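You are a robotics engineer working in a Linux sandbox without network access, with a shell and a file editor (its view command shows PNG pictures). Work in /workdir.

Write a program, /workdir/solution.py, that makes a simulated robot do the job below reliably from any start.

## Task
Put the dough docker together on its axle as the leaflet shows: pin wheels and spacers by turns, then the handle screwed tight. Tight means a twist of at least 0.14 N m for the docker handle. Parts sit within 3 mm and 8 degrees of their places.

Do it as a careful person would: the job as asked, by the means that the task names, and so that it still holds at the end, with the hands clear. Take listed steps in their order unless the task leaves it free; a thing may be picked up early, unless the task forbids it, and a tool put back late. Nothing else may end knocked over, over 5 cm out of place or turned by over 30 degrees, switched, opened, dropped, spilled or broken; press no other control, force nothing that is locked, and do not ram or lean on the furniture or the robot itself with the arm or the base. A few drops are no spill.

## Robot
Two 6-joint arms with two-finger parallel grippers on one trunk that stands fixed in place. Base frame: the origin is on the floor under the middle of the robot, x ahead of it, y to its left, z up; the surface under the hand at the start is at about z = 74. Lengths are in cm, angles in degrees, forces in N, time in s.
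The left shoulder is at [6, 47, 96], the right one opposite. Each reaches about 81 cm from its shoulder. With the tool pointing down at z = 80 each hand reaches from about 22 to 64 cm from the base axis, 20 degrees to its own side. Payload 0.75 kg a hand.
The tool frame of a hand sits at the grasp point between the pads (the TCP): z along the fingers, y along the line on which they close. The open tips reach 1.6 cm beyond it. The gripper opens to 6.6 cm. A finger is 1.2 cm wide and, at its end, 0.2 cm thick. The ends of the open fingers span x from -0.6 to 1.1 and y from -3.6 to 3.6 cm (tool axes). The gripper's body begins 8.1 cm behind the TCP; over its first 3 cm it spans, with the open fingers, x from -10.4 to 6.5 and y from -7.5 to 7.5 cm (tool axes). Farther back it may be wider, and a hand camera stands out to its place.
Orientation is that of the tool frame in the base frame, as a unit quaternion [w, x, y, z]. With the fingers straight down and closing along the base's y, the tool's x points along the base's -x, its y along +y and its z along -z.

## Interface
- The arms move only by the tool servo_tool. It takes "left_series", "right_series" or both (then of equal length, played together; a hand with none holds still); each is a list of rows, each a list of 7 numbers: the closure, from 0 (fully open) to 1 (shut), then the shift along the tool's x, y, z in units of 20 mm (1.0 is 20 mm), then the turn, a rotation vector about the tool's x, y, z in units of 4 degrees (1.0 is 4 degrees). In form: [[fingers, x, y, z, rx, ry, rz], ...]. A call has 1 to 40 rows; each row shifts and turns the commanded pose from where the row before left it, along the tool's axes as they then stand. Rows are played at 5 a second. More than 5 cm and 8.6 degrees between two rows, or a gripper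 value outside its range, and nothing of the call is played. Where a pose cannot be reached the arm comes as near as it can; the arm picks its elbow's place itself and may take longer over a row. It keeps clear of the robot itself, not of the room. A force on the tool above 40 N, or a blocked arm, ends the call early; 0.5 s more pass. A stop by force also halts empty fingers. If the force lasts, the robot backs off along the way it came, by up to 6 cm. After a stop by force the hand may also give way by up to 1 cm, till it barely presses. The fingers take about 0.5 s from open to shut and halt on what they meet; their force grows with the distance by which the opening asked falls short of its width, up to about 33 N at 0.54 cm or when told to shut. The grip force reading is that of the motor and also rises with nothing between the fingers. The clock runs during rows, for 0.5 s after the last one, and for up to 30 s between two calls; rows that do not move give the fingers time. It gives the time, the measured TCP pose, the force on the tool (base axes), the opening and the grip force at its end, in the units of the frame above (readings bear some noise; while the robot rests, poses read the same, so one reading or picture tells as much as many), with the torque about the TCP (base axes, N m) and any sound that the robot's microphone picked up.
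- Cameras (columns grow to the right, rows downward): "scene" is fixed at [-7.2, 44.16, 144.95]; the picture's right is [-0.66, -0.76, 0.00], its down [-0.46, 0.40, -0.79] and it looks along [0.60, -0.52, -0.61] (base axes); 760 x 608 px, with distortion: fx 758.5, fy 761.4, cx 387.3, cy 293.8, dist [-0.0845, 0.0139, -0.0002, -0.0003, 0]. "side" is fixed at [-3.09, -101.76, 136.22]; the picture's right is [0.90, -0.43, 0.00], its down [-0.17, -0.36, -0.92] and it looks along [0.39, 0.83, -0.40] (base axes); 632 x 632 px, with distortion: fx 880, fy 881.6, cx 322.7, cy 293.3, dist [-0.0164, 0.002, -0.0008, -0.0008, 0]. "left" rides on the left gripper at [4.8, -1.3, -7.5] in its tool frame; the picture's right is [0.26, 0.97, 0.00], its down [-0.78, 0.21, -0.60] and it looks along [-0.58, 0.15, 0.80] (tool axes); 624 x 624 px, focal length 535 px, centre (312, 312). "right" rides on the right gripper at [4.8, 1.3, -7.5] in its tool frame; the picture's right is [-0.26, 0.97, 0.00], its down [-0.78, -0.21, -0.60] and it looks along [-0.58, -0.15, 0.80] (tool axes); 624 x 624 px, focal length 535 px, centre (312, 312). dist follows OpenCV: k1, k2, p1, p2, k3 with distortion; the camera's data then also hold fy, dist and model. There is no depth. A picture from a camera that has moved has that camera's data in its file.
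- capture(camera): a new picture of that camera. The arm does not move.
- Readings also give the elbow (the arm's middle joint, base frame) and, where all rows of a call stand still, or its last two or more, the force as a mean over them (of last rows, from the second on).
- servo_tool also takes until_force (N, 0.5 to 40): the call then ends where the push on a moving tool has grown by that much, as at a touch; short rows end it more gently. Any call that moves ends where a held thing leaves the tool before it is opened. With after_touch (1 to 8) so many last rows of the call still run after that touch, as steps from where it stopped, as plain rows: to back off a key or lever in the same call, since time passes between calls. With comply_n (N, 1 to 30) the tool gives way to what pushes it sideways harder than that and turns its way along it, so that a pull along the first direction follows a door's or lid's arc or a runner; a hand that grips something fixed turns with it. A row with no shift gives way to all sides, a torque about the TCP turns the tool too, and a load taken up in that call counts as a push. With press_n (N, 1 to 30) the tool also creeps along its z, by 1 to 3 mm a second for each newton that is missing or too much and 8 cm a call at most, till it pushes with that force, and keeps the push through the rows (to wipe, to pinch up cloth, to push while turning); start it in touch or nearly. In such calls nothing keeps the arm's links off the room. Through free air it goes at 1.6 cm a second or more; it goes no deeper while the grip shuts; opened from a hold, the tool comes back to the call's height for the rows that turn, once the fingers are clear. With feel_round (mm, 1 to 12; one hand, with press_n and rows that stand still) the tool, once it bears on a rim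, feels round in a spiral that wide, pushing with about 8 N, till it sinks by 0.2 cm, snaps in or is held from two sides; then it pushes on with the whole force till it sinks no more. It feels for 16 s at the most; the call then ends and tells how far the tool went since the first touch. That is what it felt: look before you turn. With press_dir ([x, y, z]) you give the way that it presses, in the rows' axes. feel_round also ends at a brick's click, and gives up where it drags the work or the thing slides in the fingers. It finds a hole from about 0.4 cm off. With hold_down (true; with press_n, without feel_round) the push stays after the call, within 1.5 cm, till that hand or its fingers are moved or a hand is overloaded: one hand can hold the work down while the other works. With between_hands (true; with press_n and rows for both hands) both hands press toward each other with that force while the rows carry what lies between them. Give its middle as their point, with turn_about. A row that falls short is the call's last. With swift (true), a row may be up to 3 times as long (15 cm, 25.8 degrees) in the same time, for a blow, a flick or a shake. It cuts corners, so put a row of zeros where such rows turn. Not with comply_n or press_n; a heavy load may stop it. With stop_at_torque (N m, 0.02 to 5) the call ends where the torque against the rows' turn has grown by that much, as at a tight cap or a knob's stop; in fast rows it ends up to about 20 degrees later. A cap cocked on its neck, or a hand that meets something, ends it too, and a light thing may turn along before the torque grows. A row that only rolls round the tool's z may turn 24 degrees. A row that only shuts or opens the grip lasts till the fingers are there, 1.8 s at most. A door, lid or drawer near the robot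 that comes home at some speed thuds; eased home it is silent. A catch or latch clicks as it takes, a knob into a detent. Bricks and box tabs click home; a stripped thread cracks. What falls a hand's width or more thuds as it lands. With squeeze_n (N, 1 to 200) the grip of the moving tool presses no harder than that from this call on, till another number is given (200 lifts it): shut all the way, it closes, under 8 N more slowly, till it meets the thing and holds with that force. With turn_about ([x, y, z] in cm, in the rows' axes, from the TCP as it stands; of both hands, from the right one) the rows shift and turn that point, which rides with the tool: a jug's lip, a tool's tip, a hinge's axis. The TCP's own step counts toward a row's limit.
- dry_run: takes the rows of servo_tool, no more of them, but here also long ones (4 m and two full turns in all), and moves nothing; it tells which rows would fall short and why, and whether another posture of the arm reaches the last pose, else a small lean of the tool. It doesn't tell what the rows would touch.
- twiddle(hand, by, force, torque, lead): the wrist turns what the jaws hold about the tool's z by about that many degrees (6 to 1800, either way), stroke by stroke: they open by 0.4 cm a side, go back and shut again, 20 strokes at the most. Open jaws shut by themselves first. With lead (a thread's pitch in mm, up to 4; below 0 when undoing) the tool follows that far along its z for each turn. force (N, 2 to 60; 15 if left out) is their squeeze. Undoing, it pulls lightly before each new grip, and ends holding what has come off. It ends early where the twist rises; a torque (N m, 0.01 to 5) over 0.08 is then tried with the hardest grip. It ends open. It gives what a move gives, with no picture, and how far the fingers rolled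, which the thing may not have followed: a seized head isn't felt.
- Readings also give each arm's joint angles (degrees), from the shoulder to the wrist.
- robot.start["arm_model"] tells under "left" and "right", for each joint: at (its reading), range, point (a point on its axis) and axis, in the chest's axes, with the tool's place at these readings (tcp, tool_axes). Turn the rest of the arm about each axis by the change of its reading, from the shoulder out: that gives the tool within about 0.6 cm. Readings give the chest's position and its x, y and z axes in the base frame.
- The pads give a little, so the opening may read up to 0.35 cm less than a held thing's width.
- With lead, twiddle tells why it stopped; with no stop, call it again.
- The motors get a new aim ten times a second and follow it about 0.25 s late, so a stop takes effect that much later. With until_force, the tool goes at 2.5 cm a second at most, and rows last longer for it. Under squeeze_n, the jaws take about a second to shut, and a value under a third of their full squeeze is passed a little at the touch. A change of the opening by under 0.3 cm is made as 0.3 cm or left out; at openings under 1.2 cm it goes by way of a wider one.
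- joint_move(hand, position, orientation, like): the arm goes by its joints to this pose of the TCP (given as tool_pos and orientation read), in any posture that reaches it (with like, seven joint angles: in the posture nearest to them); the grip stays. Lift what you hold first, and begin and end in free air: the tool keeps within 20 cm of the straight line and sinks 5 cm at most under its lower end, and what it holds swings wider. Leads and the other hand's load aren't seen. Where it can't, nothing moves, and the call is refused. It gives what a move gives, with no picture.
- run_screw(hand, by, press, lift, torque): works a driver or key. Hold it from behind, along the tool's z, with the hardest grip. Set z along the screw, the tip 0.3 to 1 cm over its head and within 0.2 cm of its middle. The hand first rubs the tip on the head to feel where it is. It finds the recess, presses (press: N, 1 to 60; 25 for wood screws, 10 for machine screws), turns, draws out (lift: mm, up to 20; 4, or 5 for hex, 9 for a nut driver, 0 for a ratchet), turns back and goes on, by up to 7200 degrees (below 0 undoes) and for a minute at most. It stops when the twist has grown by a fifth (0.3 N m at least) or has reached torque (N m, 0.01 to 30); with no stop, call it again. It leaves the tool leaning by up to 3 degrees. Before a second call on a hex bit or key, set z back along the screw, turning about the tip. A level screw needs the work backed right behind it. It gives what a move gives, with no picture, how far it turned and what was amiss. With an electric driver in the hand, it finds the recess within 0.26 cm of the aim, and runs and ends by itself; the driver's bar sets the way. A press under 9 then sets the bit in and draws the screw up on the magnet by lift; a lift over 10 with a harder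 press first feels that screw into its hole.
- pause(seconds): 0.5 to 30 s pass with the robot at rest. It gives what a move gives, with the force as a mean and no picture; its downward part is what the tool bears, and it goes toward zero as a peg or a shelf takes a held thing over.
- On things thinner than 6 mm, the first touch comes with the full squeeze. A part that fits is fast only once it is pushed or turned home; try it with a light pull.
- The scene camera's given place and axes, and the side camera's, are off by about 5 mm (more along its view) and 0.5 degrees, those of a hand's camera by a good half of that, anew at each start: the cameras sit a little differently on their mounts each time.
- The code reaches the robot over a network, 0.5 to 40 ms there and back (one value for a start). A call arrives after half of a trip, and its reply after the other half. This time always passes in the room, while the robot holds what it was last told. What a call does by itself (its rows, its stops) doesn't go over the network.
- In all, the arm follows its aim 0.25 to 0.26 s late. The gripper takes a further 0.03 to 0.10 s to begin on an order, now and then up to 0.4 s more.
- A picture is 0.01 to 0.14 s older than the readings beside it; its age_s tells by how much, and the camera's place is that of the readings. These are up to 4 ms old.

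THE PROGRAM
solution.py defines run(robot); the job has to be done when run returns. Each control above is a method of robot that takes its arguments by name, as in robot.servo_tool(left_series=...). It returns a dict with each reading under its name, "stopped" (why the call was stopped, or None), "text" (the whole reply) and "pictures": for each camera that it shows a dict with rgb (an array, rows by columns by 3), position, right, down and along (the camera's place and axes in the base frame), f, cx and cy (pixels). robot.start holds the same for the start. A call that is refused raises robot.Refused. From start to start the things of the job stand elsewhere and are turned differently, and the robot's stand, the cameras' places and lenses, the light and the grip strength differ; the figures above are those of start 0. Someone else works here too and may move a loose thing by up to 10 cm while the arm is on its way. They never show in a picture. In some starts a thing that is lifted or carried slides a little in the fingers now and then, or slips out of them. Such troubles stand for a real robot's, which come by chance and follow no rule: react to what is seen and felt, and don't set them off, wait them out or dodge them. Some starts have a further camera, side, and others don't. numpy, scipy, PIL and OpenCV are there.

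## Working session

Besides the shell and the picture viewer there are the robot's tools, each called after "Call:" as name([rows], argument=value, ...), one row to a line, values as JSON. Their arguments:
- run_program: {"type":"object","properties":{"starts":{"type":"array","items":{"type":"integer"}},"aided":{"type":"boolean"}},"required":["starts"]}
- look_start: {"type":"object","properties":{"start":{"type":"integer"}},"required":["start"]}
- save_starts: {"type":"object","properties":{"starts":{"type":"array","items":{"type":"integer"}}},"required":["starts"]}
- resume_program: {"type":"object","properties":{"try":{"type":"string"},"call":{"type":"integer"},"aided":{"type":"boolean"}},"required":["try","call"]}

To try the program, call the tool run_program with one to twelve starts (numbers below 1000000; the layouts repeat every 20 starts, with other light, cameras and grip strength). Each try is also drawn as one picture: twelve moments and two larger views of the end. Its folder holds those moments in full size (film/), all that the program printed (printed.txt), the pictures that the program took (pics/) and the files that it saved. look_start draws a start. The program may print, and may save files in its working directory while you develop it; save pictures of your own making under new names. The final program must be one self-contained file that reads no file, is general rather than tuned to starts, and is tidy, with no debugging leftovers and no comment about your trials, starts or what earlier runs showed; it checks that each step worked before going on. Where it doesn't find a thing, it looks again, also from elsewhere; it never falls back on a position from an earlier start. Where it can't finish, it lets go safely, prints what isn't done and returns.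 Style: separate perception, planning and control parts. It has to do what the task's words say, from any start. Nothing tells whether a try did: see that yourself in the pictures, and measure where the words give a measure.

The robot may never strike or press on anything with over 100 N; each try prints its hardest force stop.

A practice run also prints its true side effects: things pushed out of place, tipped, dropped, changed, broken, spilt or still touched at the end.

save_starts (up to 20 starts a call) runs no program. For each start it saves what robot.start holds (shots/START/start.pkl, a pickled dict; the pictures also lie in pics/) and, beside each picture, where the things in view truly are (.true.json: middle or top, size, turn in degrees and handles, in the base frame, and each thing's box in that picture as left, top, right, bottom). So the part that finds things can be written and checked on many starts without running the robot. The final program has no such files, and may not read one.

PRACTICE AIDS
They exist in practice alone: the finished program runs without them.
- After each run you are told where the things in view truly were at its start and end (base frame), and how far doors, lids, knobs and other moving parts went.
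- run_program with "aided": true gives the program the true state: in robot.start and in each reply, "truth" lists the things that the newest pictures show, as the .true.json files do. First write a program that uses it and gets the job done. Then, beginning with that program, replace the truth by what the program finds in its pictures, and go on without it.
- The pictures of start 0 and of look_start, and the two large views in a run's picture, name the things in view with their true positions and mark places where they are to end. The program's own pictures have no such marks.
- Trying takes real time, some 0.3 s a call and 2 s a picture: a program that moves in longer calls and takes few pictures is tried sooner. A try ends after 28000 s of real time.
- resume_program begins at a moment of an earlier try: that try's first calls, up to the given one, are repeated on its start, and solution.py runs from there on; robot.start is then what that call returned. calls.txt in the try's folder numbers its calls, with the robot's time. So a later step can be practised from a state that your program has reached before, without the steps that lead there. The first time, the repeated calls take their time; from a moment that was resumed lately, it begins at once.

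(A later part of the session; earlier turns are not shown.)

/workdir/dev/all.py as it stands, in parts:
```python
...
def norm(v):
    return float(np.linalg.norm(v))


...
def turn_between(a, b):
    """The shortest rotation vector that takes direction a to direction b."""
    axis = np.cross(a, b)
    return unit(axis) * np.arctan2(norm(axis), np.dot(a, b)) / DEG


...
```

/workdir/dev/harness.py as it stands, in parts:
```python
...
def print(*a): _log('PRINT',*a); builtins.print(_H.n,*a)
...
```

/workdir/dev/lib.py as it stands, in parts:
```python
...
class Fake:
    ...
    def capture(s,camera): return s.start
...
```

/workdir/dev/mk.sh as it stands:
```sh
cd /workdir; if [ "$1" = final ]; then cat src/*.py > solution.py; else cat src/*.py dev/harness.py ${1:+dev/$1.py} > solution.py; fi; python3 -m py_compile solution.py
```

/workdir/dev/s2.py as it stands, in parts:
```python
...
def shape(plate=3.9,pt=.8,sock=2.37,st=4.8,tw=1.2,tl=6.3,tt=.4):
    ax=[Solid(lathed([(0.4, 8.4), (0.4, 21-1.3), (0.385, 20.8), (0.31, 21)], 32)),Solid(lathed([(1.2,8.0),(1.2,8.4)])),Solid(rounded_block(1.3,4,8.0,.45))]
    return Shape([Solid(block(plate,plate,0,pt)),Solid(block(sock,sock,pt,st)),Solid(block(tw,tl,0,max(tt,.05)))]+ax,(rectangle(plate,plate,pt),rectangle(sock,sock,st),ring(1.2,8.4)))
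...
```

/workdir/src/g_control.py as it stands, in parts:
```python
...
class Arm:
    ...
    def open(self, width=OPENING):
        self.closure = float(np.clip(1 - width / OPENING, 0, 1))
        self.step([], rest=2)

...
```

```bash
cd /workdir && head -60 runs/014_start105/log.txt | cut -c1-190; echo ...; awk '$1>=185 && $1<=225' runs/014_start105/log.txt | cut -c1-190
```

```text
0    path left [[34, 47, 104]] [  0. -28. 123.   0.  65.   0.]
1    path right [[34, -47, 104]] [  0. -28. 123.   0.  65.   0.]
3    cand scene pin wheel False [0.47]
3    add pin wheel [48.77 -7.12 75.96] lean 0.4 yaw 6.9 TRUE [48.8, -9.0, 76.7] -83.0 0
3    cand scene spacer False [0.9, 0.9, 0.86, 0.84]
3    add spacer [ 26.2  -43.55  75.67] lean 0.1 yaw -0.0 TRUE [26.6, -44.6, 76.5] -10.0 0
3    add spacer [ 33.73 -44.85  75.65] lean 0.5 yaw 0.0 TRUE [34.0, -45.9, 76.5] -10.0 0
3    add spacer [ 35.1  -36.89  75.73] lean 0.5 yaw 0.0 TRUE [35.3, -38.1, 76.5] -10.0 0
3    add spacer [ 27.6  -35.5   75.66] lean 0.5 yaw 0.0 TRUE [28.0, -36.8, 76.5] -10.0 0
4    see side pin wheel loose 0.60 sh 1.00 sur 13 [46.92 -8.88 75.92] lean 2.1 yaw 3.9 TRUE [48.8, -9.0, 76.7] -83.0 0
4    NOT side spacer loose 0.00 sh 1.00 sur -1 [ 24.86 -44.6   75.53] lean 0.6 yaw -0.0 TRUE [26.6, -44.6, 76.5] -10.0 0
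4    NOT side spacer loose 0.10 sh 1.00 sur -1 [ 32.35 -45.88  75.49] lean 0.4 yaw 0.0 TRUE [34.0, -45.9, 76.5] -10.0 0
4    NOT side spacer loose 0.04 sh 1.00 sur -1 [ 33.66 -37.99  75.58] lean 0.5 yaw 0.0 TRUE [35.3, -38.1, 76.5] -10.0 0
4    NOT side spacer loose 0.00 sh 1.00 sur -1 [ 26.22 -36.64  75.52] lean 0.6 yaw 0.0 TRUE [28.0, -36.8, 76.5] -10.0 0
4    cand side pin wheel False [0.68, 0.65, 0.64, 0.57]
4    add pin wheel [44.05  2.04 76.16] lean 1.8 yaw 19.7 TRUE [46.9, 1.1, 76.7] -61.0 0
4    add pin wheel [37.12 -5.95 76.13] lean 1.8 yaw 17.0 TRUE [40.3, -6.7, 76.7] -94.0 0
4    add pin wheel [52.94 -0.12 76.08] lean 1.7 yaw 0.0 TRUE [46.9, 1.1, 76.7] -61.0 0
4    add pin wheel [ 55.19 -10.57  76.02] lean 1.4 yaw 9.0 TRUE [48.8, -9.0, 76.7] -83.0 0
4    path right [[34, -16, 104]] [48. 12. 77.  0. 90.  4.]
6    see right pin wheel loose 0.80 sh 1.00 sur 4 [47.17 -8.78 75.83] lean 1.2 yaw 6.0 TRUE [48.8, -9.0, 76.7] -83.0 0
6    see right pin wheel loose 0.77 sh 1.00 sur 11 [45.53  1.08 75.64] lean 0.7 yaw 27.4 TRUE [46.9, 1.1, 76.7] -61.0 0
6    see right pin wheel loose 0.83 sh 1.00 sur 23 [38.77 -5.96 76.12] lean 0.5 yaw 26.2 TRUE [40.3, -6.7, 76.7] -94.0 0
6    NOT right pin wheel loose 0.08 sh 1.00 sur -1 [54.09  0.06 76.2 ] lean 1.7 yaw 0.4 TRUE [46.9, 1.1, 76.7] -61.0 0
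6    NOT right pin wheel loose 0.09 sh 0.80 sur -1 [ 56.52 -10.48  76.17] lean 1.5 yaw 9.4 TRUE [48.8, -9.0, 76.7] -83.0 0
6    path right [[35, -14, 104]] [47. 17. 70. -0. 93.  5.]
8    see right pin wheel loose 0.82 sh 1.00 sur 1 [47.36 -8.19 76.2 ] lean 0.8 yaw 7.9 TRUE [48.8, -9.0, 76.7] -83.0 0
8    see right pin wheel loose 0.78 sh 1.00 sur 2 [45.45  1.98 76.  ] lean 0.5 yaw 29.3 TRUE [46.9, 1.1, 76.7] -61.0 0
8    see right pin wheel loose 0.85 sh 1.00 sur 2 [38.95 -6.11 76.19] lean 0.5 yaw 26.7 TRUE [40.3, -6.7, 76.7] -94.0 0
8    cand right pin wheel False [0.83]
8    add pin wheel [30.42 -4.08 76.51] lean 1.2 yaw 16.5 TRUE [31.8, -4.5, 76.7] -105.0 0
8    path right [[23, -16, 104]] [60. -1. 94.  0. 87.  5.]
10    see right pin wheel loose 0.75 sh 0.96 sur 1 [47.79 -8.43 76.19] lean 0.3 yaw 7.8 TRUE [48.8, -9.0, 76.7] -83.0 0
10    see right pin wheel loose 0.73 sh 1.00 sur 2 [45.91  1.77 75.92] lean 0.3 yaw 29.4 TRUE [46.9, 1.1, 76.7] -61.0 0
10    see right pin wheel loose 0.80 sh 1.00 sur 1 [39.42 -6.22 76.12] lean 0.1 yaw 26.7 TRUE [40.3, -6.7, 76.7] -94.0 0
10    see right pin wheel loose 0.83 sh 1.00 sur 0 [30.84 -4.13 76.3 ] lean 0.7 yaw 16.3 TRUE [31.8, -4.5, 76.7] -105.0 0
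10    cand right axle's stand False [0.77]
10    add axle's stand [ 39.59 -20.08  94.98] lean 0.0 yaw 1.1 TRUE [40.5, -20.5, 84.9] -90.0 0
10    cand right pin wheel False [0.77]
10    add pin wheel [37.36  3.78 76.25] lean 0.4 yaw 19.2 TRUE [38.4, 3.3, 76.7] -72.0 0
10    path right [[34, -47, 104]] [  0. -28. 123.   0.  65.   0.]
11    path left [[31, -8, 97]] [66. 35. 59. -1. 62.  2.]
13    see left axle's stand fixed 0.75 sh 1.00 sur 6 [ 39.84 -19.99  94.97] lean 0.0 yaw -0.1 TRUE [40.5, -20.5, 84.9] -90.0 0
13    see left pin wheel loose 0.79 sh 0.80 sur 4 [48.18 -8.45 76.44] lean 0.3 yaw 7.4 TRUE [48.8, -9.0, 76.7] -83.0 0
13    cand left handle False [0.77, 0.51]
13    add handle [ 42.45 -43.18  79.17] lean 0.3 yaw -3.4 TRUE [43.0, -43.5, 79.8] -100.0 0
13    path left [[33, 47, 104]] [  0. -28. 123.   0.  65.   0.]
14    path right [[30, -25, 100]] [ 41. -14. 117.   0.  66.   4.]
16    see right axle's stand fixed 0.76 sh 1.00 sur 2 [ 39.89 -20.12  94.97] lean 0.0 yaw 0.4 TRUE [40.5, -20.5, 84.9] -90.0 0
16    see right pin wheel loose 0.74 sh 1.00 sur 4 [48.06 -8.64 76.55] lean 0.4 yaw 7.3 TRUE [48.8, -9.0, 76.7] -83.0 0
16    see right pin wheel loose 0.67 sh 0.84 sur 2 [46.17  1.5  76.28] lean 0.6 yaw 29.1 TRUE [46.9, 1.1, 76.7] -61.0 0
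16    see right pin wheel loose 0.80 sh 0.63 sur 1 [39.59 -6.44 76.52] lean 0.5 yaw 26.5 TRUE [40.3, -6.7, 76.7] -94.0 0
16    see right pin wheel loose 0.81 sh 0.69 sur 1 [31.08 -4.27 76.62] lean 0.7 yaw 16.0 TRUE [31.8, -4.5, 76.7] -105.0 0
16    path right [[43, -12, 97], [45, -10, 88]] [42. 40. 63.  1. 78.  1.]
18    see right pin wheel loose 0.90 sh 1.00 sur 1 [48.2  -8.53 76.53] lean 0.4 yaw 7.5 TRUE [48.8, -9.0, 76.7] -83.0 0
18 PICK right pin wheel [48.2  -8.53 76.53] lean 0.4 yaw 7.5 pitch 30 turn -20 real 210
18    path right [[46, -9, 81]] [ 46.  35.  93. -26.  27.  46.]
20    see right pin wheel loose 0.78 sh 1.00 sur 2 [48.34 -8.5  76.52] lean 0.3 yaw 7.5 TRUE [48.8, -9.0, 76.7] -83.0 0
21    glide True [-0.21  0.05  0.02 -0.08 -0.06  0.25] F [-2.1 -2.8  1.1] w 6.59
21    settle 0 True [-0.21  0.05  0.02 -0.08 -0.06  0.25]
...
186    glide True [-0.01  0.08 -0.01  0.06  0.2  -0.07] F [0.2 0.9 1.3] w 5.19
189    glide True [-0.05  0.    0.05  0.19 -0.12  0.03] F [ 2.1  2.2 -0.5] w 6.59
190    see right pin wheel fixed 0.75 sh 0.91 sur 0 [ 40.31 -20.15  87.83] lean 0.1 yaw 31.2 TRUE [40.5, -20.4, 87.9] -59.0 0
190    see right axle fixed 0.81 sh 0.37 sur 1 [ 40.34 -20.19  94.93] lean 0.1 yaw 1.0 TRUE [40.5, -20.5, 84.9] -90.0 0
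190    see right pin wheel fixed 0.75 sh 0.91 sur 0 [ 40.33 -20.14  87.85] lean 0.1 yaw 31.2 TRUE [40.5, -20.4, 87.9] -59.0 0
190    path right [[32, -27, 95], [24, -37, 87]] [ 28. -15. 145.   2.  52.   2.]
192    see right axle's stand fixed 0.77 sh 0.51 sur 4 [ 40.32 -20.19  94.94] lean 0.0 yaw 0.3 TRUE [40.5, -20.5, 84.9] -90.0 0
192    see right spacer loose 0.93 sh 1.00 sur 1 [ 26.49 -44.4   76.39] lean 0.5 yaw -0.0 TRUE [26.6, -44.6, 76.5] -10.0 0
192    see right spacer loose 0.92 sh 1.00 sur 1 [ 27.88 -36.5   76.34] lean 0.7 yaw 0.0 TRUE [28.0, -36.8, 76.5] -10.0 0
192 PICK right spacer [ 27.88 -36.5   76.34] lean 0.7 yaw 0.0 pitch 15 turn 94 real 604
192    path right [[28, -37, 82]] [  10.    4.  140.   23.   43. -127.]
194    see right spacer loose 0.94 sh 1.00 sur 1 [ 27.85 -36.5   76.41] lean 0.2 yaw 0.0 TRUE [28.0, -36.8, 76.5] -10.0 0
195    glide True [-0.17 -0.04 -0.12 -0.09  0.31  0.05] F [-0.1 -0.7  1.9] w 6.59
195    settle 0 True [-0.17 -0.04 -0.12 -0.09  0.31  0.05]
196    glide True [ 0.14 -0.06  0.12 -0.04 -0.36 -0.24] F [0.6 0.1 1.4] w 6.59
197    settle 1 True [-0.03 -0.07  0.01 -0.06  0.13 -0.21]
198    shut 2.3
199    glide True [0.1  0.03 0.06 0.05 0.   0.12] F [-0.6  0.1 -1.7] w 2.3
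200    see right spacer held 0.74 sh 0.91 sur 1 [ 27.76 -36.36  78.9 ] lean 0.7 yaw 0.3 TRUE [28.0, -36.8, 79.1] -9.0 0
200    path right [[28, -35, 84], [36, -19, 98]] [ 43.   1. 105.  -2.  59.  14.]
201   !! ['heard: thud', 'stopped in row 4 (right hand): the held thing left the tool; the commanded pose is now the measured one']
201 PRINT Trying again, as the spacer slipped out of the fingers.
204    glide True [-0.09 -0.08 -0.01 -0.09  0.13  0.07] F [-0.4 -0.3 -1.9] w 6.59
204    path right [[34, -24, 98]] [ 38. -11. 122.   1.  47.   1.]
206    NOT right spacer fixed 0.24 sh 0.63 sur -1 [ 40.34 -20.19  89.03] lean 0.1 yaw 0.6 TRUE [40.5, -20.5, 86.7] -56.0 0
206    path right [[34, -47, 104]] [  0. -28. 123.   0.  65.   0.]
208    NOT scene axle's stand fixed 0.32 sh 0.75 sur -1 [ 40.33 -20.2   94.93] lean 0.0 yaw 0.3 TRUE [40.5, -20.5, 84.9] -90.0 0
208    see scene spacer loose 0.91 sh 1.00 sur 1 [ 26.47 -44.4   76.36] lean 0.4 yaw -0.0 TRUE [26.5, -44.7, 76.5] -10.0 0
208    NOT scene pin wheel loose 0.02 sh 0.74 sur -1 [40.04 -6.47 76.65] lean 0.5 yaw 26.3 TRUE [40.3, -6.8, 76.7] -93.0 0
208    NOT scene pin wheel loose 0.11 sh 1.00 sur -1 [31.53 -4.28 76.65] lean 0.2 yaw 15.7 TRUE [31.8, -4.7, 76.7] -104.0 0
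209    NOT side axle's stand fixed 0.07 sh 0.81 sur -1 [ 40.32 -20.21  94.93] lean 0.0 yaw 0.2 TRUE [40.5, -20.5, 84.9] -90.0 0
209    NOT side spacer loose 0.01 sh 1.00 sur -1 [ 26.47 -44.4   76.36] lean 0.4 yaw -0.0 TRUE [26.5, -44.7, 76.5] -10.0 0
209    NOT side pin wheel loose 0.29 sh 1.00 sur -1 [40.04 -6.47 76.65] lean 0.5 yaw 26.3 TRUE [40.3, -6.8, 76.7] -93.0 0
209    NOT side pin wheel loose 0.03 sh 1.00 sur -1 [31.53 -4.28 76.65] lean 0.2 yaw 15.7 TRUE [31.8, -4.7, 76.7] -104.0 0
209    cand side spacer False [0.42]
209    add spacer [ 36.35 -50.47  75.7 ] lean 0.1 yaw -0.0 TRUE [26.5, -44.7, 76.5] -10.0 0
209    path right [[23, -44, 88]] [  9. -24. 150.   2.  55.   3.]
211    see right spacer loose 0.91 sh 1.00 sur 1 [ 26.48 -44.41  76.35] lean 0.2 yaw -0.0 TRUE [26.5, -44.7, 76.5] -10.0 0
211    see right handle loose 0.84 sh 1.00 sur 1 [ 42.91 -43.12  79.66] lean 1.1 yaw -8.1 TRUE [43.0, -43.4, 79.8] -100.0 0
211    NOT right spacer loose 0.36 sh 1.00 sur -1 [ 36.35 -50.47  75.7 ] lean 0.1 yaw -0.0 TRUE [26.5, -44.7, 76.5] -10.0 0
211 PICK right spacer [ 26.49 -44.43  76.36] lean 0.2 yaw -0.0 pitch 15 turn -97 real 655
211    path right [[27, -44, 86], [27, -43, 82]] [ 22.   0. 146. -20.  43. 129.]
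213    see right spacer loose 0.93 sh 1.00 sur 1 [ 26.5  -44.44  76.39] lean 0.1 yaw -0.0 TRUE [26.5, -44.7, 76.5] -10.0 0
214    glide True [ 0.21 -0.02  0.05  0.04  0.06  0.27] F [-0.6  0.3  1.1] w 6.59
214    settle 0 True [ 0.21 -0.02  0.05  0.04  0.06  0.27]
215    glide True [-0.01  0.01  0.01  0.15 -0.13  0.33] F [0.5 1.  1. ] w 6.59
215    settle 0 True [-0.01  0.01  0.01  0.15 -0.13  0.33]
216    shut 2.27
217    glide True [ 0.1   0.12  0.01 -0.16 -0.05  0.3 ] F [-0.1 -0.6 -1.9] w 2.27
218    see right spacer held 0.86 sh 0.94 sur 2 [ 26.48 -44.39  78.95] lean 0.5 yaw -0.7 TRUE [26.5, -44.6, 79.1] -10.0 0
218    path right [[36, -19, 102], [36, -19, 98]] [ 43.   2. 104.  -2.  61.  14.]
220    see right spacer held 0.66 sh 0.92 sur 1 [ 35.55 -19.38  96.62] lean 4.1 yaw 120.4 TRUE [35.6, -19.7, 96.7] 111.0 1
220    NOT right axle fixed 0.00 sh 0.00 sur -1 [ 40.34 -20.21  94.93] lean 0.0 yaw 0.4 TRUE [40.5, -20.5, 84.9] -90.0 0
220    see right pin wheel fixed 0.78 sh 0.70 sur 0 [ 40.33 -20.18  87.83] lean 0.0 yaw 31.1 TRUE [40.5, -20.4, 87.9] -59.0 0
220    path right [[36, -19, 101], [40, -20, 98]] [38.  6. 99. -2. 59.  9.]
222    see right spacer held 0.83 sh 0.94 sur 1 [ 40.23 -20.31  97.51] lean 2.8 yaw 120.8 TRUE [40.3, -20.6, 97.6] 111.0 3
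222    see right axle fixed 0.87 sh 0.32 sur 1 [ 40.35 -20.21  94.93] lean 0.1 yaw 0.6 TRUE [40.5, -20.5, 84.9] -90.0 0
222    see right pin wheel fixed 0.88 sh 0.40 sur 0 [ 40.33 -20.16  87.83] lean 0.0 yaw 31.1 TRUE [40.5, -20.4, 87.9] -59.0 0
223    glide True [ 0.07 -0.01 -0.06 -0.06  0.43 -0.24] F [-3.  -2.1 -1.8] w 2.27
225    settle 2 True [ 0.07 -0.05  0.81  0.84 -0.82  0.16]
```

```bash
cd /workdir && ls runs/014_start105 runs/014_start105/film; ls runs/014_start105/pics | head -20; cat runs/014_start105/printed.txt | head -40; ls runs/*.png 2>/dev/null | head
```

```text
runs/014_start105:
calls.txt
film
film.png
log.pkl
log.txt
pics
printed.txt
solution.py

runs/014_start105/film:
00_0s.png
01_52s.png
02_89s.png
03_129s.png
04_188s.png
05_239s.png
06_331s.png
07_405s.png
08_525s.png
09_684s.png
10_761s.png
11_828s.png
000_left.json
000_left.png
000_right.json
000_right.png
000_scene.json
000_scene.png
000_side.json
000_side.png
004_scene.json
004_scene.png
005_side.json
005_side.png
009_right.json
009_right.png
012_right.json
012_right.png
015_right.json
015_right.png
020_left.json
020_left.png
201 Trying again, as the spacer slipped out of the fingers.
274 Trying again, as a place is out of both arms' reach.
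329 Trying again, as a place is out of both arms' reach.
382 Trying again, as a place is out of both arms' reach.
435 Trying again, as a place is out of both arms' reach.
488 Trying again, as a place is out of both arms' reach.
541 Stopped, as a place is out of both arms' reach.
```

View /workdir/runs/014_start105/film.png

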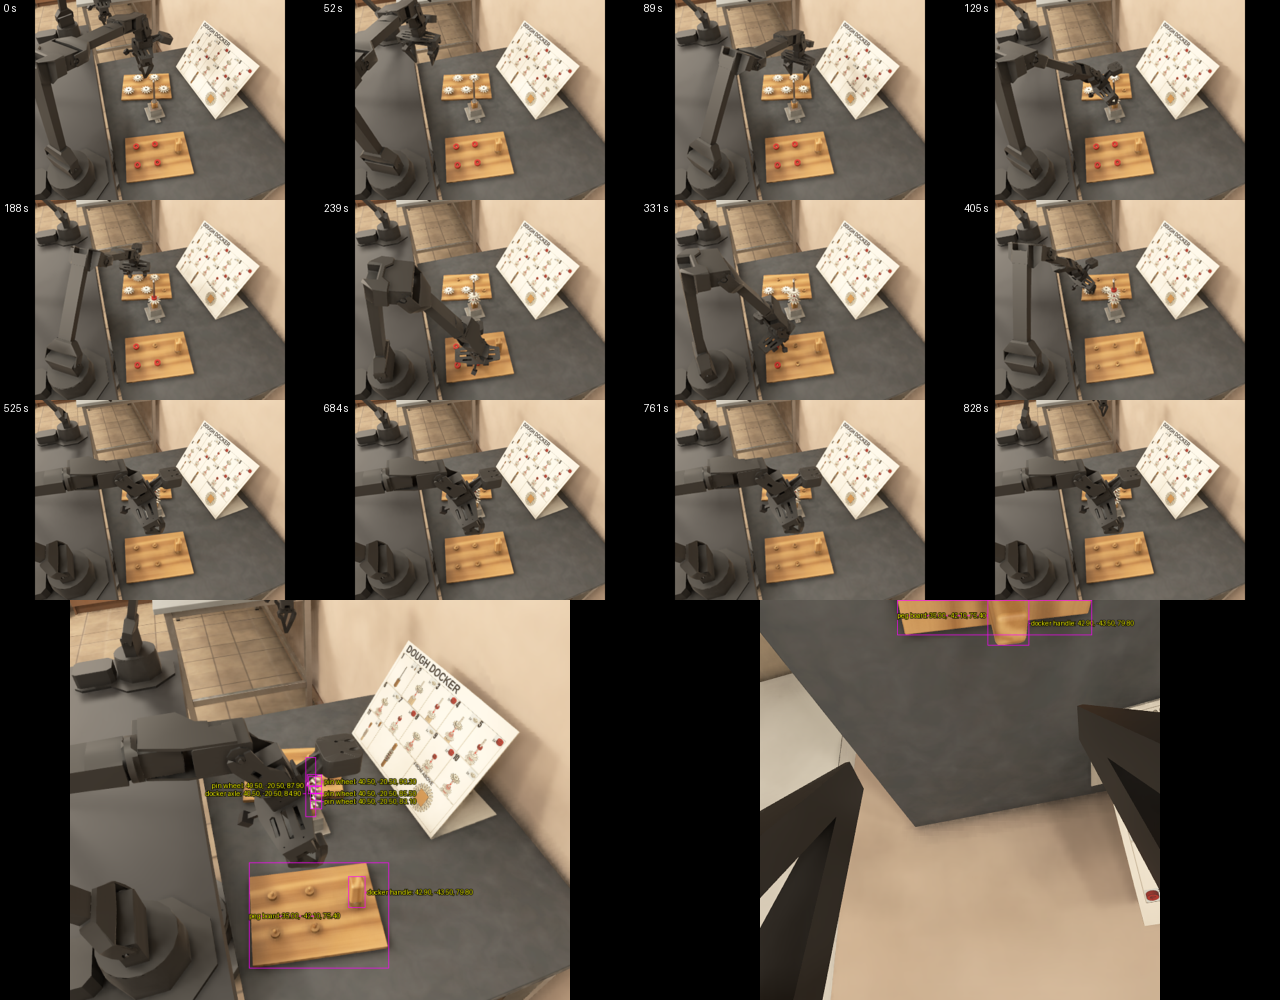

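```bash
cd /workdir && python3 - <<'E'
import pickle,numpy as np
np.set_printoptions(precision=2,suppress=True,linewidth=200)
L=pickle.load(open('runs/014_start105/log.pkl','rb'))
for n in (198,199,201,202):
    c,a,r=L['calls'][n-1]
    print(n,c,{k:v for k,v in a.items() if 'series' not in k})
    print(np.array(a['right_series'])[:8])
    print(r['text'])
print([t for t in L['calls'][199][2]['truth'] if t['name']=='spacer'])
for t in L['start']['truth']: print(t)
E
```

```text
198 servo_tool {'squeeze_n': 20}
[[1. 0. 0. 0. 0. 0. 0.]
 [1. 0. 0. 0. 0. 0. 0.]
 [1. 0. 0. 0. 0. 0. 0.]
 [1. 0. 0. 0. 0. 0. 0.]]
time: 330.7
left_tool_pos: [33.3, 47.45, 104.19]
left_orientation: [0.18, -0.002, 0.984, -0.001]
left_force: [0.1, -0.2, -0.2]
left_mean force: [-0.08, -0.04, -0.21]
left_ft_torque: [0.03, -0.04, 0.02]
left_width: 6.59
left_grasp_force: 0.1
left_joint angles: [-1.3, -29.6, 0.0, 123.7, 0.6, 65.3, -1.3]
left_elbow: [-3.7, 46.79, 125.01]
right_tool_pos: [27.98, -36.51, 77.59]
right_orientation: [-0.071, 0.85, -0.507, -0.128]
right_force: [0.4, 0.4, 0.9]
right_mean force: [0.43, -0.11, 1.05]
right_ft_torque: [0.01, -0.02, 0.04]
right_width: 2.3
right_grasp_force: 19.1
right_joint angles: [12.4, 13.2, 0.0, 141.5, 29.5, 34.0, -131.9]
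right_elbow: [18.39, -44.3, 123.81]
right joints allow a turn about the tool's z of: [300.0, -40.0]
chest position: [-0.01, 0.01, 96.02]
chest axes: [[1.0, 0.0, 0.0], [0.0, 1.0, 0.0], [0.0, 0.0, 1.0]]
199 servo_tool {'until_force': 14}
[[ 1.   -0.07 -0.41 -0.64  0.38  0.12 -0.17]
 [ 1.   -0.09  0.01 -0.3  -0.01  0.   -0.  ]
 [ 1.   -0.1  -0.   -0.3  -0.   -0.01 -0.01]
 [ 1.   -0.09  0.01 -0.3  -0.01  0.   -0.  ]
 [ 1.    0.    0.    0.    0.    0.    0.  ]]
time: 332.8
left_tool_pos: [33.3, 47.45, 104.19]
left_orientation: [0.18, -0.002, 0.984, -0.001]
left_force: [-0.2, 0.2, -1.0]
left_ft_torque: [0.01, 0.04, -0.01]
left_width: 6.59
left_grasp_force: 0.1
left_joint angles: [-1.3, -29.6, 0.0, 123.7, 0.6, 65.3, -1.3]
left_elbow: [-3.7, 46.79, 125.01]
right_tool_pos: [28.04, -36.47, 80.16]
right_orientation: [-0.072, 0.85, -0.505, -0.128]
right_force: [-0.6, 0.1, -1.7]
right_ft_torque: [-0.02, -0.04, 0.01]
right_width: 2.3
right_grasp_force: 18.9
right_joint angles: [12.4, 7.8, 0.0, 140.9, 25.8, 39.5, -127.5]
right_elbow: [15.7, -44.91, 124.91]
right joints allow a turn about the tool's z of: [300.0, -40.0]
chest position: [-0.01, 0.01, 96.02]
chest axes: [[1.0, 0.0, 0.0], [0.0, 1.0, 0.0], [0.0, 0.0, 1.0]]
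201 servo_tool {}
[[ 1.   -0.55 -0.12 -0.97  0.14 -0.38 -0.35]
 [ 1.   -0.58 -0.05 -0.97  0.12 -0.35 -0.38]
 [ 1.   -0.19 -0.5  -0.01 -0.26  0.28  1.55]
 [ 1.   -0.3  -0.58 -0.28  0.08  0.35  1.52]
 [ 1.   -0.39 -0.54 -0.29  0.15  0.34  1.54]
 [ 1.   -0.48 -0.48 -0.31  0.23  0.3   1.55]
 [ 1.   -0.56 -0.41 -0.33  0.29  0.26  1.57]
 [ 1.   -0.62 -0.32 -0.35  0.35  0.2   1.58]]
time: 334.5
left_tool_pos: [33.3, 47.45, 104.19]
left_orientation: [0.18, -0.002, 0.984, -0.001]
left_force: [0.0, -0.7, 0.2]
left_ft_torque: [-0.02, -0.01, 0.03]
left_width: 6.59
left_grasp_force: 0.1
left_joint angles: [-1.3, -29.6, 0.0, 123.7, 0.6, 65.3, -1.3]
left_elbow: [-3.7, 46.79, 125.01]
right_tool_pos: [29.1, -34.35, 85.12]
right_orientation: [-0.07, 0.818, -0.555, -0.136]
right_force: [-1.9, -0.1, -0.2]
right_ft_torque: [0.03, -0.03, 0.03]
right_width: 0.0
right_grasp_force: 18.9
right_joint angles: [15.8, 0.8, 0.0, 135.7, 22.7, 49.9, -111.7]
right_elbow: [12.11, -45.29, 125.91]
right joints allow a turn about the tool's z of: [280.0, -60.0]
chest position: [-0.01, 0.01, 96.02]
chest axes: [[1.0, 0.0, 0.0], [0.0, 1.0, 0.0], [0.0, 0.0, 1.0]]
heard: thud
stopped in row 4 (right hand): the held thing left the tool; the commanded pose is now the measured one
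202 servo_tool {}
[[0. 0. 0. 0. 0. 0. 0.]
 [0. 0. 0. 0. 0. 0. 0.]]
time: 335.8
left_tool_pos: [33.3, 47.45, 104.19]
left_orientation: [0.18, -0.002, 0.984, -0.001]
left_force: [-0.2, -0.6, 0.2]
left_mean force: [0.0, -0.12, 0.03]
left_ft_torque: [0.03, 0.01, 0.0]
left_width: 6.59
left_grasp_force: 0.0
left_joint angles: [-1.3, -29.6, 0.0, 123.7, 0.6, 65.3, -1.3]
left_elbow: [-3.7, 46.79, 125.01]
right_tool_pos: [29.11, -34.35, 85.14]
right_orientation: [-0.07, 0.818, -0.555, -0.136]
right_force: [-0.9, 0.1, 0.5]
right_mean force: [-0.69, -0.02, 0.24]
right_ft_torque: [-0.02, -0.01, -0.05]
right_width: 6.59
right_grasp_force: 0.1
right_joint angles: [15.8, 0.8, 0.0, 135.7, 22.6, 49.9, -111.5]
right_elbow: [12.11, -45.29, 125.91]
right joints allow a turn about the tool's z of: [280.0, -60.0]
chest position: [-0.01, 0.01, 96.02]
chest axes: [[1.0, 0.0, 0.0], [0.0, 1.0, 0.0], [0.0, 0.0, 1.0]]
[{'name': 'spacer', 'centre': [28.0, -36.8, 79.1], 'size': [2.4, 2.4, 1.0], 'yaw': -9.0, 'tilt': 0, 'foot_top_z': [78.6, 79.6]}, {'name': 'spacer', 'centre': [26.5, -44.7, 76.5], 'size': [2.4, 2.4, 1.0], 'yaw': -10.0, 'tilt': 0, 'foot_top_z': [76.0, 77.0]}, {'name': 'spacer', 'centre': [40.5, -20.5, 84.3], 'size': [2.4, 2.4, 1.0], 'yaw': 80.0, 'tilt': 0, 'foot_top_z': [83.8, 84.8]}, {'name': 'spacer', 'centre': [40.5, -20.5, 86.7], 'size': [2.4, 2.4, 1.0], 'yaw': -56.0, 'tilt': 0, 'foot_top_z': [86.2, 87.2]}]
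{'name': 'pin wheel', 'centre': [31.8, -4.5, 76.7], 'size': [5.6, 5.6, 1.4], 'yaw': -105.0, 'tilt': 0, 'foot_top_z': [76.0, 77.4]}
{'name': 'spacer', 'centre': [28.0, -36.8, 76.5], 'size': [2.4, 2.4, 1.0], 'yaw': -10.0, 'tilt': 0, 'foot_top_z': [76.0, 77.0]}
{'name': 'pin wheel', 'centre': [40.3, -6.7, 76.7], 'size': [5.6, 5.6, 1.4], 'yaw': -94.0, 'tilt': 0, 'foot_top_z': [76.0, 77.4]}
{'name': 'spacer', 'centre': [26.6, -44.6, 76.5], 'size': [2.4, 2.4, 1.0], 'yaw': -10.0, 'tilt': 0, 'foot_top_z': [76.0, 77.0]}
{'name': 'pin wheel', 'centre': [48.8, -9.0, 76.7], 'size': [5.6, 5.6, 1.4], 'yaw': -83.0, 'tilt': 0, 'foot_top_z': [76.0, 77.4]}
{'name': 'spacer', 'centre': [35.3, -38.1, 76.5], 'size': [2.4, 2.4, 1.0], 'yaw': -10.0, 'tilt': 0, 'foot_top_z': [76.0, 77.0]}
{'name': 'pin wheel', 'centre': [38.4, 3.3, 76.7], 'size': [5.6, 5.6, 1.4], 'yaw': -72.0, 'tilt': 0, 'foot_top_z': [76.0, 77.4]}
{'name': 'spacer', 'centre': [34.0, -45.9, 76.5], 'size': [2.4, 2.4, 1.0], 'yaw': -10.0, 'tilt': 0, 'foot_top_z': [76.0, 77.0]}
{'name': 'pin wheel', 'centre': [46.9, 1.1, 76.7], 'size': [5.6, 5.6, 1.4], 'yaw': -61.0, 'tilt': 0, 'foot_top_z': [76.0, 77.4]}
{'name': 'docker handle', 'centre': [43.0, -43.5, 79.8], 'size': [2.6, 2.6, 7.6], 'yaw': -100.0, 'tilt': 0, 'foot_top_z': [76.0, 83.6]}
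{'name': 'docker axle', 'centre': [40.5, -20.5, 84.9], 'size': [2.6, 2.6, 20.2], 'yaw': -90.0, 'tilt': 0, 'foot_top_z': [74.8, 95.0]}
{'name': 'peg board', 'centre': [41.5, -2.3, 75.4], 'size': [19.0, 25.0, 2.8], 'yaw': -105.0, 'tilt': 0, 'foot_top_z': [74.0, 76.8]}
{'name': 'peg board', 'centre': [35.1, -42.1, 75.4], 'size': [19.0, 25.0, 2.8], 'yaw': -100.0, 'tilt': 0, 'foot_top_z': [74.0, 76.8]}
{'name': 'docker leaflet', 'centre': [73.6, -11.2, 87.3], 'size': [42.0, 19.3, 26.5], 'yaw': -85.0, 'tilt': 0, 'foot_top_z': [74.0, 100.5]}
```

```bash
cd /workdir && python3 - <<'E'
import cv2,numpy as np
a=cv2.imread('runs/014_start105/pics/004_scene.png'); b=cv2.imread('runs/014_start105/pics/005_side.png')
print(a.shape,b.shape)
h=max(a.shape[0],b.shape[0]); p=lambda i:np.pad(i,((0,h-i.shape[0]),(0,0),(0,0)))
cv2.imwrite('dev/m.png',np.hstack([p(a),p(b)]))
E
cat runs/014_start105/pics/005_side.json; cat runs/014_start105/pics/004_scene.json; cat dev/mos.py dev/truth.py
```

```text
(608, 760, 3) (632, 632, 3)
{"position": [-41.91, 61.69, 132.78], "right": [-0.6881, -0.7256, 0.0], "down": [-0.2688, 0.2549, -0.9289], "along": [0.674, -0.6391, -0.3704], "f": 880.0, "cx": 322.7, "cy": 293.3, "fy": 881.6, "dist": [-0.0164, 0.002, -0.0008, -0.0008, 0], "model": "radial", "age_s": 0.025}{"position": [23.81, -81.17, 149.72], "right": [0.9504, -0.311, 0.0], "down": [-0.2215, -0.6771, -0.7018], "along": [0.2182, 0.667, -0.7124], "f": 634.7, "cx": 387.3, "cy": 293.8, "fy": 637.1, "dist": [-0.0845, 0.0139, -0.0002, -0.0003, 0], "model": "radial", "age_s": 0.028}import sys,glob
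from PIL import Image,ImageDraw
def mosaic(files,out,cols=6,sz=320):
    rows=(len(files)+cols-1)//cols
    W=Image.new('RGB',(cols*sz,rows*sz))
    for i,f in enumerate(files):
        im=Image.open(f) if isinstance(f,str) else Image.fromarray(f)
        im=im.convert('RGB'); k=sz/max(im.size); im=im.resize((int(im.size[0]*k),int(im.size[1]*k)),Image.LANCZOS)
        ImageDraw.Draw(im).text((3,3),f.split('/')[-1] if isinstance(f,str) else str(i),fill=(0,255,0))
        W.paste(im,((i%cols)*sz,(i//cols)*sz))
    W.save(out)
if __name__=='__main__':
    mosaic(sys.argv[3:],'/workdir/dev/m.png',int(sys.argv[1]),int(sys.argv[2]))
import json,glob,pickle,numpy as np
def truth(s):
    T={}
    for f in glob.glob(f'/workdir/shots/{s%20}/pics/*.true.json'):
        for t in json.load(open(f))['things']: T[(t['name'],tuple(t['centre']))]=t
    out={}
    for k in T: out.setdefault(k[0],[]).append(T[k])
    return out
if __name__=='__main__':
  np.set_printoptions(precision=0,suppress=True,linewidth=200)
  for s in range(20):
    T=truth(s); L=np.array([6,47]); R=np.array([6,-47])
    d=lambda n,S: np.array([np.linalg.norm(np.array(t['centre'][:2])-S) for t in T[n]]).round().astype(int)
    print(s,'axle L',d('docker axle',L),'R',d('docker axle',R),'| wheels L',d('pin wheel',L),'R',d('pin wheel',R),'| spacers R',d('spacer',R),'handle R',d('docker handle',R))
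```

View /workdir/dev/m.png

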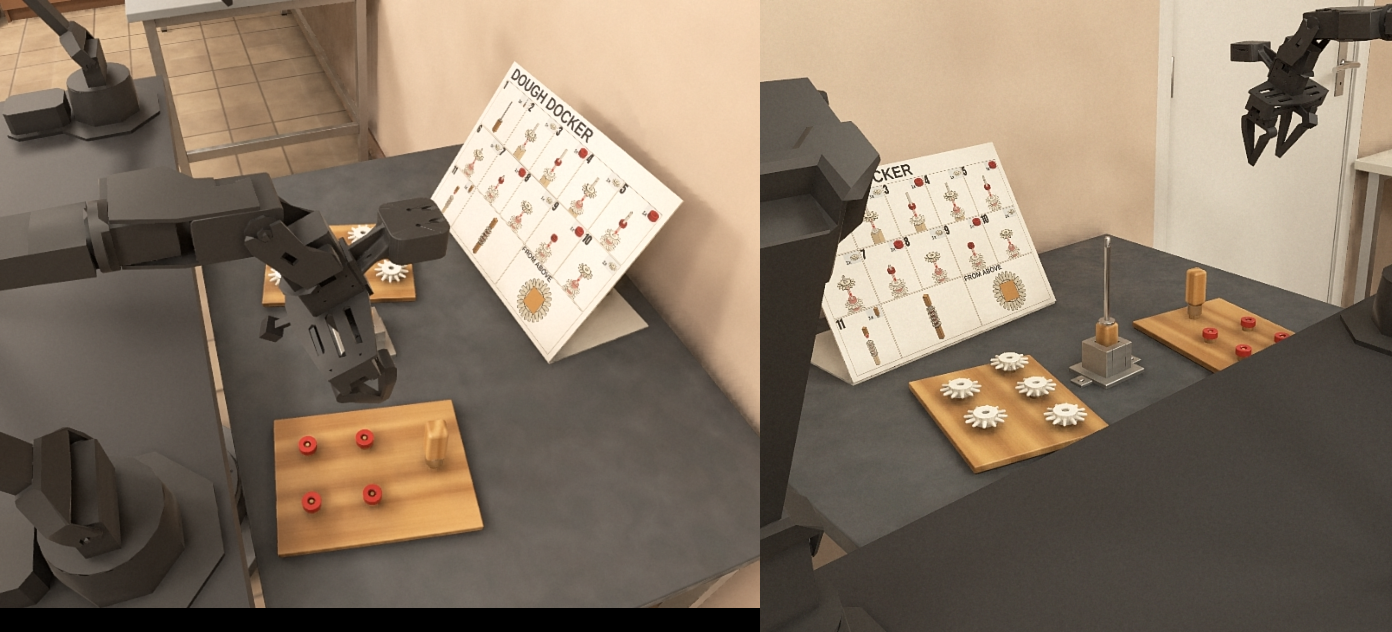

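```bash
cd /workdir && cat > dev/slides.py <<'E'
from lib import *
for run in sys.argv[1:]:
  for d in sorted(glob.glob(f'/workdir/runs/{run}*')):
    L=pickle.load(open(d+'/log.pkl','rb')); last=None; out=[]; minx=99
    for p in L['pics']:
        f=[f for f in p['fits'] if f[3]][:1]
        if p.get('width') is None or p['width']>6 or not f or norm(f[0][1][:3,3])>13: last=None; continue
        loc=p['mount']@f[0][1]
        if last is not None:
            dd=norm(loc[:3,3]-last[:3,3]); a=norm(turn_between(loc[:3,2],last[:3,2]))
            if dd>.15 or a>5: out.append(f"{p['n']} {f[0][0][:1]} {(loc-last)[:3,3]} {a:.0f}deg")
        last=loc
    # boards
    B={}
    for c,a,r in [(0,0,L['start'])]+L['calls']:
        for t in r.get('truth') or []:
            if t['name'] in('peg board','docker leaflet'):
                k=[k for k in B if k[0]==t['name'] and norm(np.array(k[1])-t['centre'])<14]
                k=k[0] if k else (t['name'],tuple(t['centre'])); B[k]=max(B.get(k,0),round(norm(np.array(k[1])-t['centre']),1))
    print(d[-12:],list(B.values()),out)
E
export OMP_NUM_THREADS=1 OPENBLAS_NUM_THREADS=1; cd dev && python3 slides.py 011 014
```

```text
/011_start23 [0.2, 0.1, 0] []
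/011_start24 [0.1, 0.2, 0] []
014_start100 [0.1, 0.1, 0] []
014_start101 [0.2, 0.1, 0] []
014_start102 [0.1, 0.3, 0] []
014_start105 [0.1, 0.1, 0] ['259 p [-0.03  0.01 -0.05] 5deg']
014_start106 [0.1, 0.2, 0] ['370 h [0.05 0.   0.26] 1deg', '391 h [0.09 0.01 0.22] 0deg']
014_start107 [0.3, 0, 0.2] []
014_start108 [0.1, 0.2, 0] []
014_start109 [0.1, 0.1, 0] []
014_start110 [0.1, 0.1, 0] []
014_start111 [0.1, 0.3, 0] []
014_start112 [0.1, 0.3, 0] ['85 p [ 0.02 -0.03  0.17] 7deg']
014_start113 [0.1, 0, 0.1] []
```

```bash
cd /workdir && cat > dev/y3.py <<'E'
def _run(robot):
    for i in range(8):
        for c in ('right','scene') if i<4 else ('scene',):
            r=robot.capture(camera=c); builtins.print(i,c,[(t['centre'],t['tilt']) for t in r['truth'] if t['name']=='spacer'])
        builtins.print(robot.pause(seconds=0.5)['text'][-60:])
E
sh dev/mk.sh y3; sed -n 198,204p runs/014_start105/calls.txt | cut -c1-100
```

```text
198 330.7 s servo_tool
199 332.8 s servo_tool
200 332.8 s capture
201 334.5 s servo_tool
202 335.8 s servo_tool
203 337.6 s servo_tool
204 339.3 s servo_tool
```

Call:
resume_program(try="014_start105", call=201, aided=true)

```text
start 105: the program ran to its end; ended at 343 s after 20 calls; force stops 0; side effects: dk spacer0 on the floor; picture: runs/015_start105/film.png
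truly, at the start (base frame, cm): pin wheel middle [31.8, -4.5, 76.7], turned -105.0 degrees; spacer middle [28.0, -36.8, 76.5], turned -10.0 degrees; pin wheel middle [40.3, -6.7, 76.7], turned -94.0 degrees; spacer middle [26.6, -44.6, 76.5], turned -10.0 degrees; pin wheel middle [48.8, -9.0, 76.7], turned -83.0 degrees; spacer middle [35.3, -38.1, 76.5], turned -10.0 degrees; pin wheel middle [38.4, 3.3, 76.7], turned -72.0 degrees; spacer middle [34.0, -45.9, 76.5], turned -10.0 degrees; pin wheel middle [46.9, 1.1, 76.7], turned -61.0 degrees; docker handle middle [43.0, -43.5, 79.8], turned -100.0 degrees; docker axle middle [40.5, -20.5, 84.9], turned -90.0 degrees; peg board middle [41.5, -2.3, 75.4], turned -105.0 degrees; peg board middle [35.1, -42.1, 75.4], turned -100.0 degrees; docker leaflet middle [73.6, -11.2, 87.3], turned -85.0 degrees
truly, at the end (base frame, cm): pin wheel middle [31.8, -4.7, 76.7], turned -104.0 degrees; spacer middle [3.3, -38.1, 0.5], turned -136.0 degrees; pin wheel middle [40.3, -6.8, 76.7], turned -93.0 degrees; spacer middle [26.5, -44.7, 76.5], turned -10.0 degrees; pin wheel middle [40.5, -20.5, 83.1], turned -90.0 degrees; spacer middle [40.5, -20.5, 84.3], turned 80.0 degrees; pin wheel middle [40.5, -20.5, 85.5], turned -103.0 degrees; spacer middle [40.5, -20.5, 86.7], turned -56.0 degrees; pin wheel middle [40.5, -20.4, 87.9], turned -59.0 degrees; docker handle middle [43.0, -43.4, 79.8], turned -100.0 degrees; peg board middle [35.1, -42.1, 75.4], turned -100.0 degrees; docker axle middle [40.5, -20.5, 84.9], turned -90.0 degrees; peg board middle [41.5, -2.4, 75.4], turned -104.0 degrees
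0 right [([6.7, -25.2, 5.7], 167), ([26.5, -44.7, 76.5], 0), ([40.5, -20.5, 84.3], 0), ([40.5, -20.5, 86.7], 0)]
0 scene [([6.7, -28.6, 4.3], 11), ([26.5, -44.7, 76.5], 0), ([40.5, -20.5, 84.3], 0), ([40.5, -20.5, 86.7], 0)]
st axes: [[1.0, 0.0, 0.0], [0.0, 1.0, 0.0], [0.0, 0.0, 1.0]]
1 right [([3.3, -38.1, 0.5], 180), ([26.5, -44.7, 76.5], 0), ([40.5, -20.5, 84.3], 0), ([40.5, -20.5, 86.7], 0)]
1 scene [([3.3, -38.1, 0.5], 180), ([26.5, -44.7, 76.5], 0), ([40.5, -20.5, 84.3], 0), ([40.5, -20.5, 86.7], 0)]
st axes: [[1.0, 0.0, 0.0], [0.0, 1.0, 0.0], [0.0, 0.0, 1.0]]
2 right [([3.3, -38.1, 0.5], 180), ([26.5, -44.7, 76.5], 0), ([40.5, -20.5, 84.3], 0), ([40.5, -20.5, 86.7], 0)]
2 scene [([3.3, -38.1, 0.5], 180), ([26.5, -44.7, 76.5], 0), ([40.5, -20.5, 84.3], 0), ([40.5, -20.5, 86.7], 0)]
st axes: [[1.0, 0.0, 0.0], [0.0, 1.0, 0.0], [0.0, 0.0, 1.0]]
3 right [([3.3, -38.1, 0.5], 180), ([26.5, -44.7, 76.5], 0), ([40.5, -20.5, 84.3], 0), ([40.5, -20.5, 86.7], 0)]
3 scene [([3.3, -38.1, 0.5], 180), ([26.5, -44.7, 76.5], 0), ([40.5, -20.5, 84.3], 0), ([40.5, -20.5, 86.7], 0)]
st axes: [[1.0, 0.0, 0.0], [0.0, 1.0, 0.0], [0.0, 0.0, 1.0]]
4 scene [([3.3, -38.1, 0.5], 180), ([26.5, -44.7, 76.5], 0), ([40.5, -20.5, 84.3], 0), ([40.5, -20.5, 86.7], 0)]
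st axes: [[1.0, 0.0, 0.0], [0.0, 1.0, 0.0], [0.0, 0.0, 1.0]]
5 scene [([3.3, -38.1, 0.5], 180), ([26.5, -44.7, 76.5], 0), ([40.5, -20.5, 84.3], 0), ([40.5, -20.5, 86.7], 0)]
st axes: [[1.0, 0.0, 0.0], [0.0, 1.0, 0.0], [0.0, 0.0, 1.0]]
6 scene [([3.3, -38.1, 0.5], 180), ([26.5, -44.7, 76.5], 0), ([40.5, -20.5, 84.3], 0), ([40.5, -20.5, 86.7], 0)]
st axes: [[1.0, 0.0, 0.0], [0.0, 1.0, 0.0], [0.0, 0.0, 1.0]]
7 scene [([3.3, -38.1, 0.5], 180), ([26.5, -44.7, 76.5], 0), ([40.5, -20.5, 84.3], 0), ([40.5, -20.5, 86.7], 0)]
st axes: [[1.0, 0.0, 0.0], [0.0, 1.0, 0.0], [0.0, 0.0, 1.0]]
```

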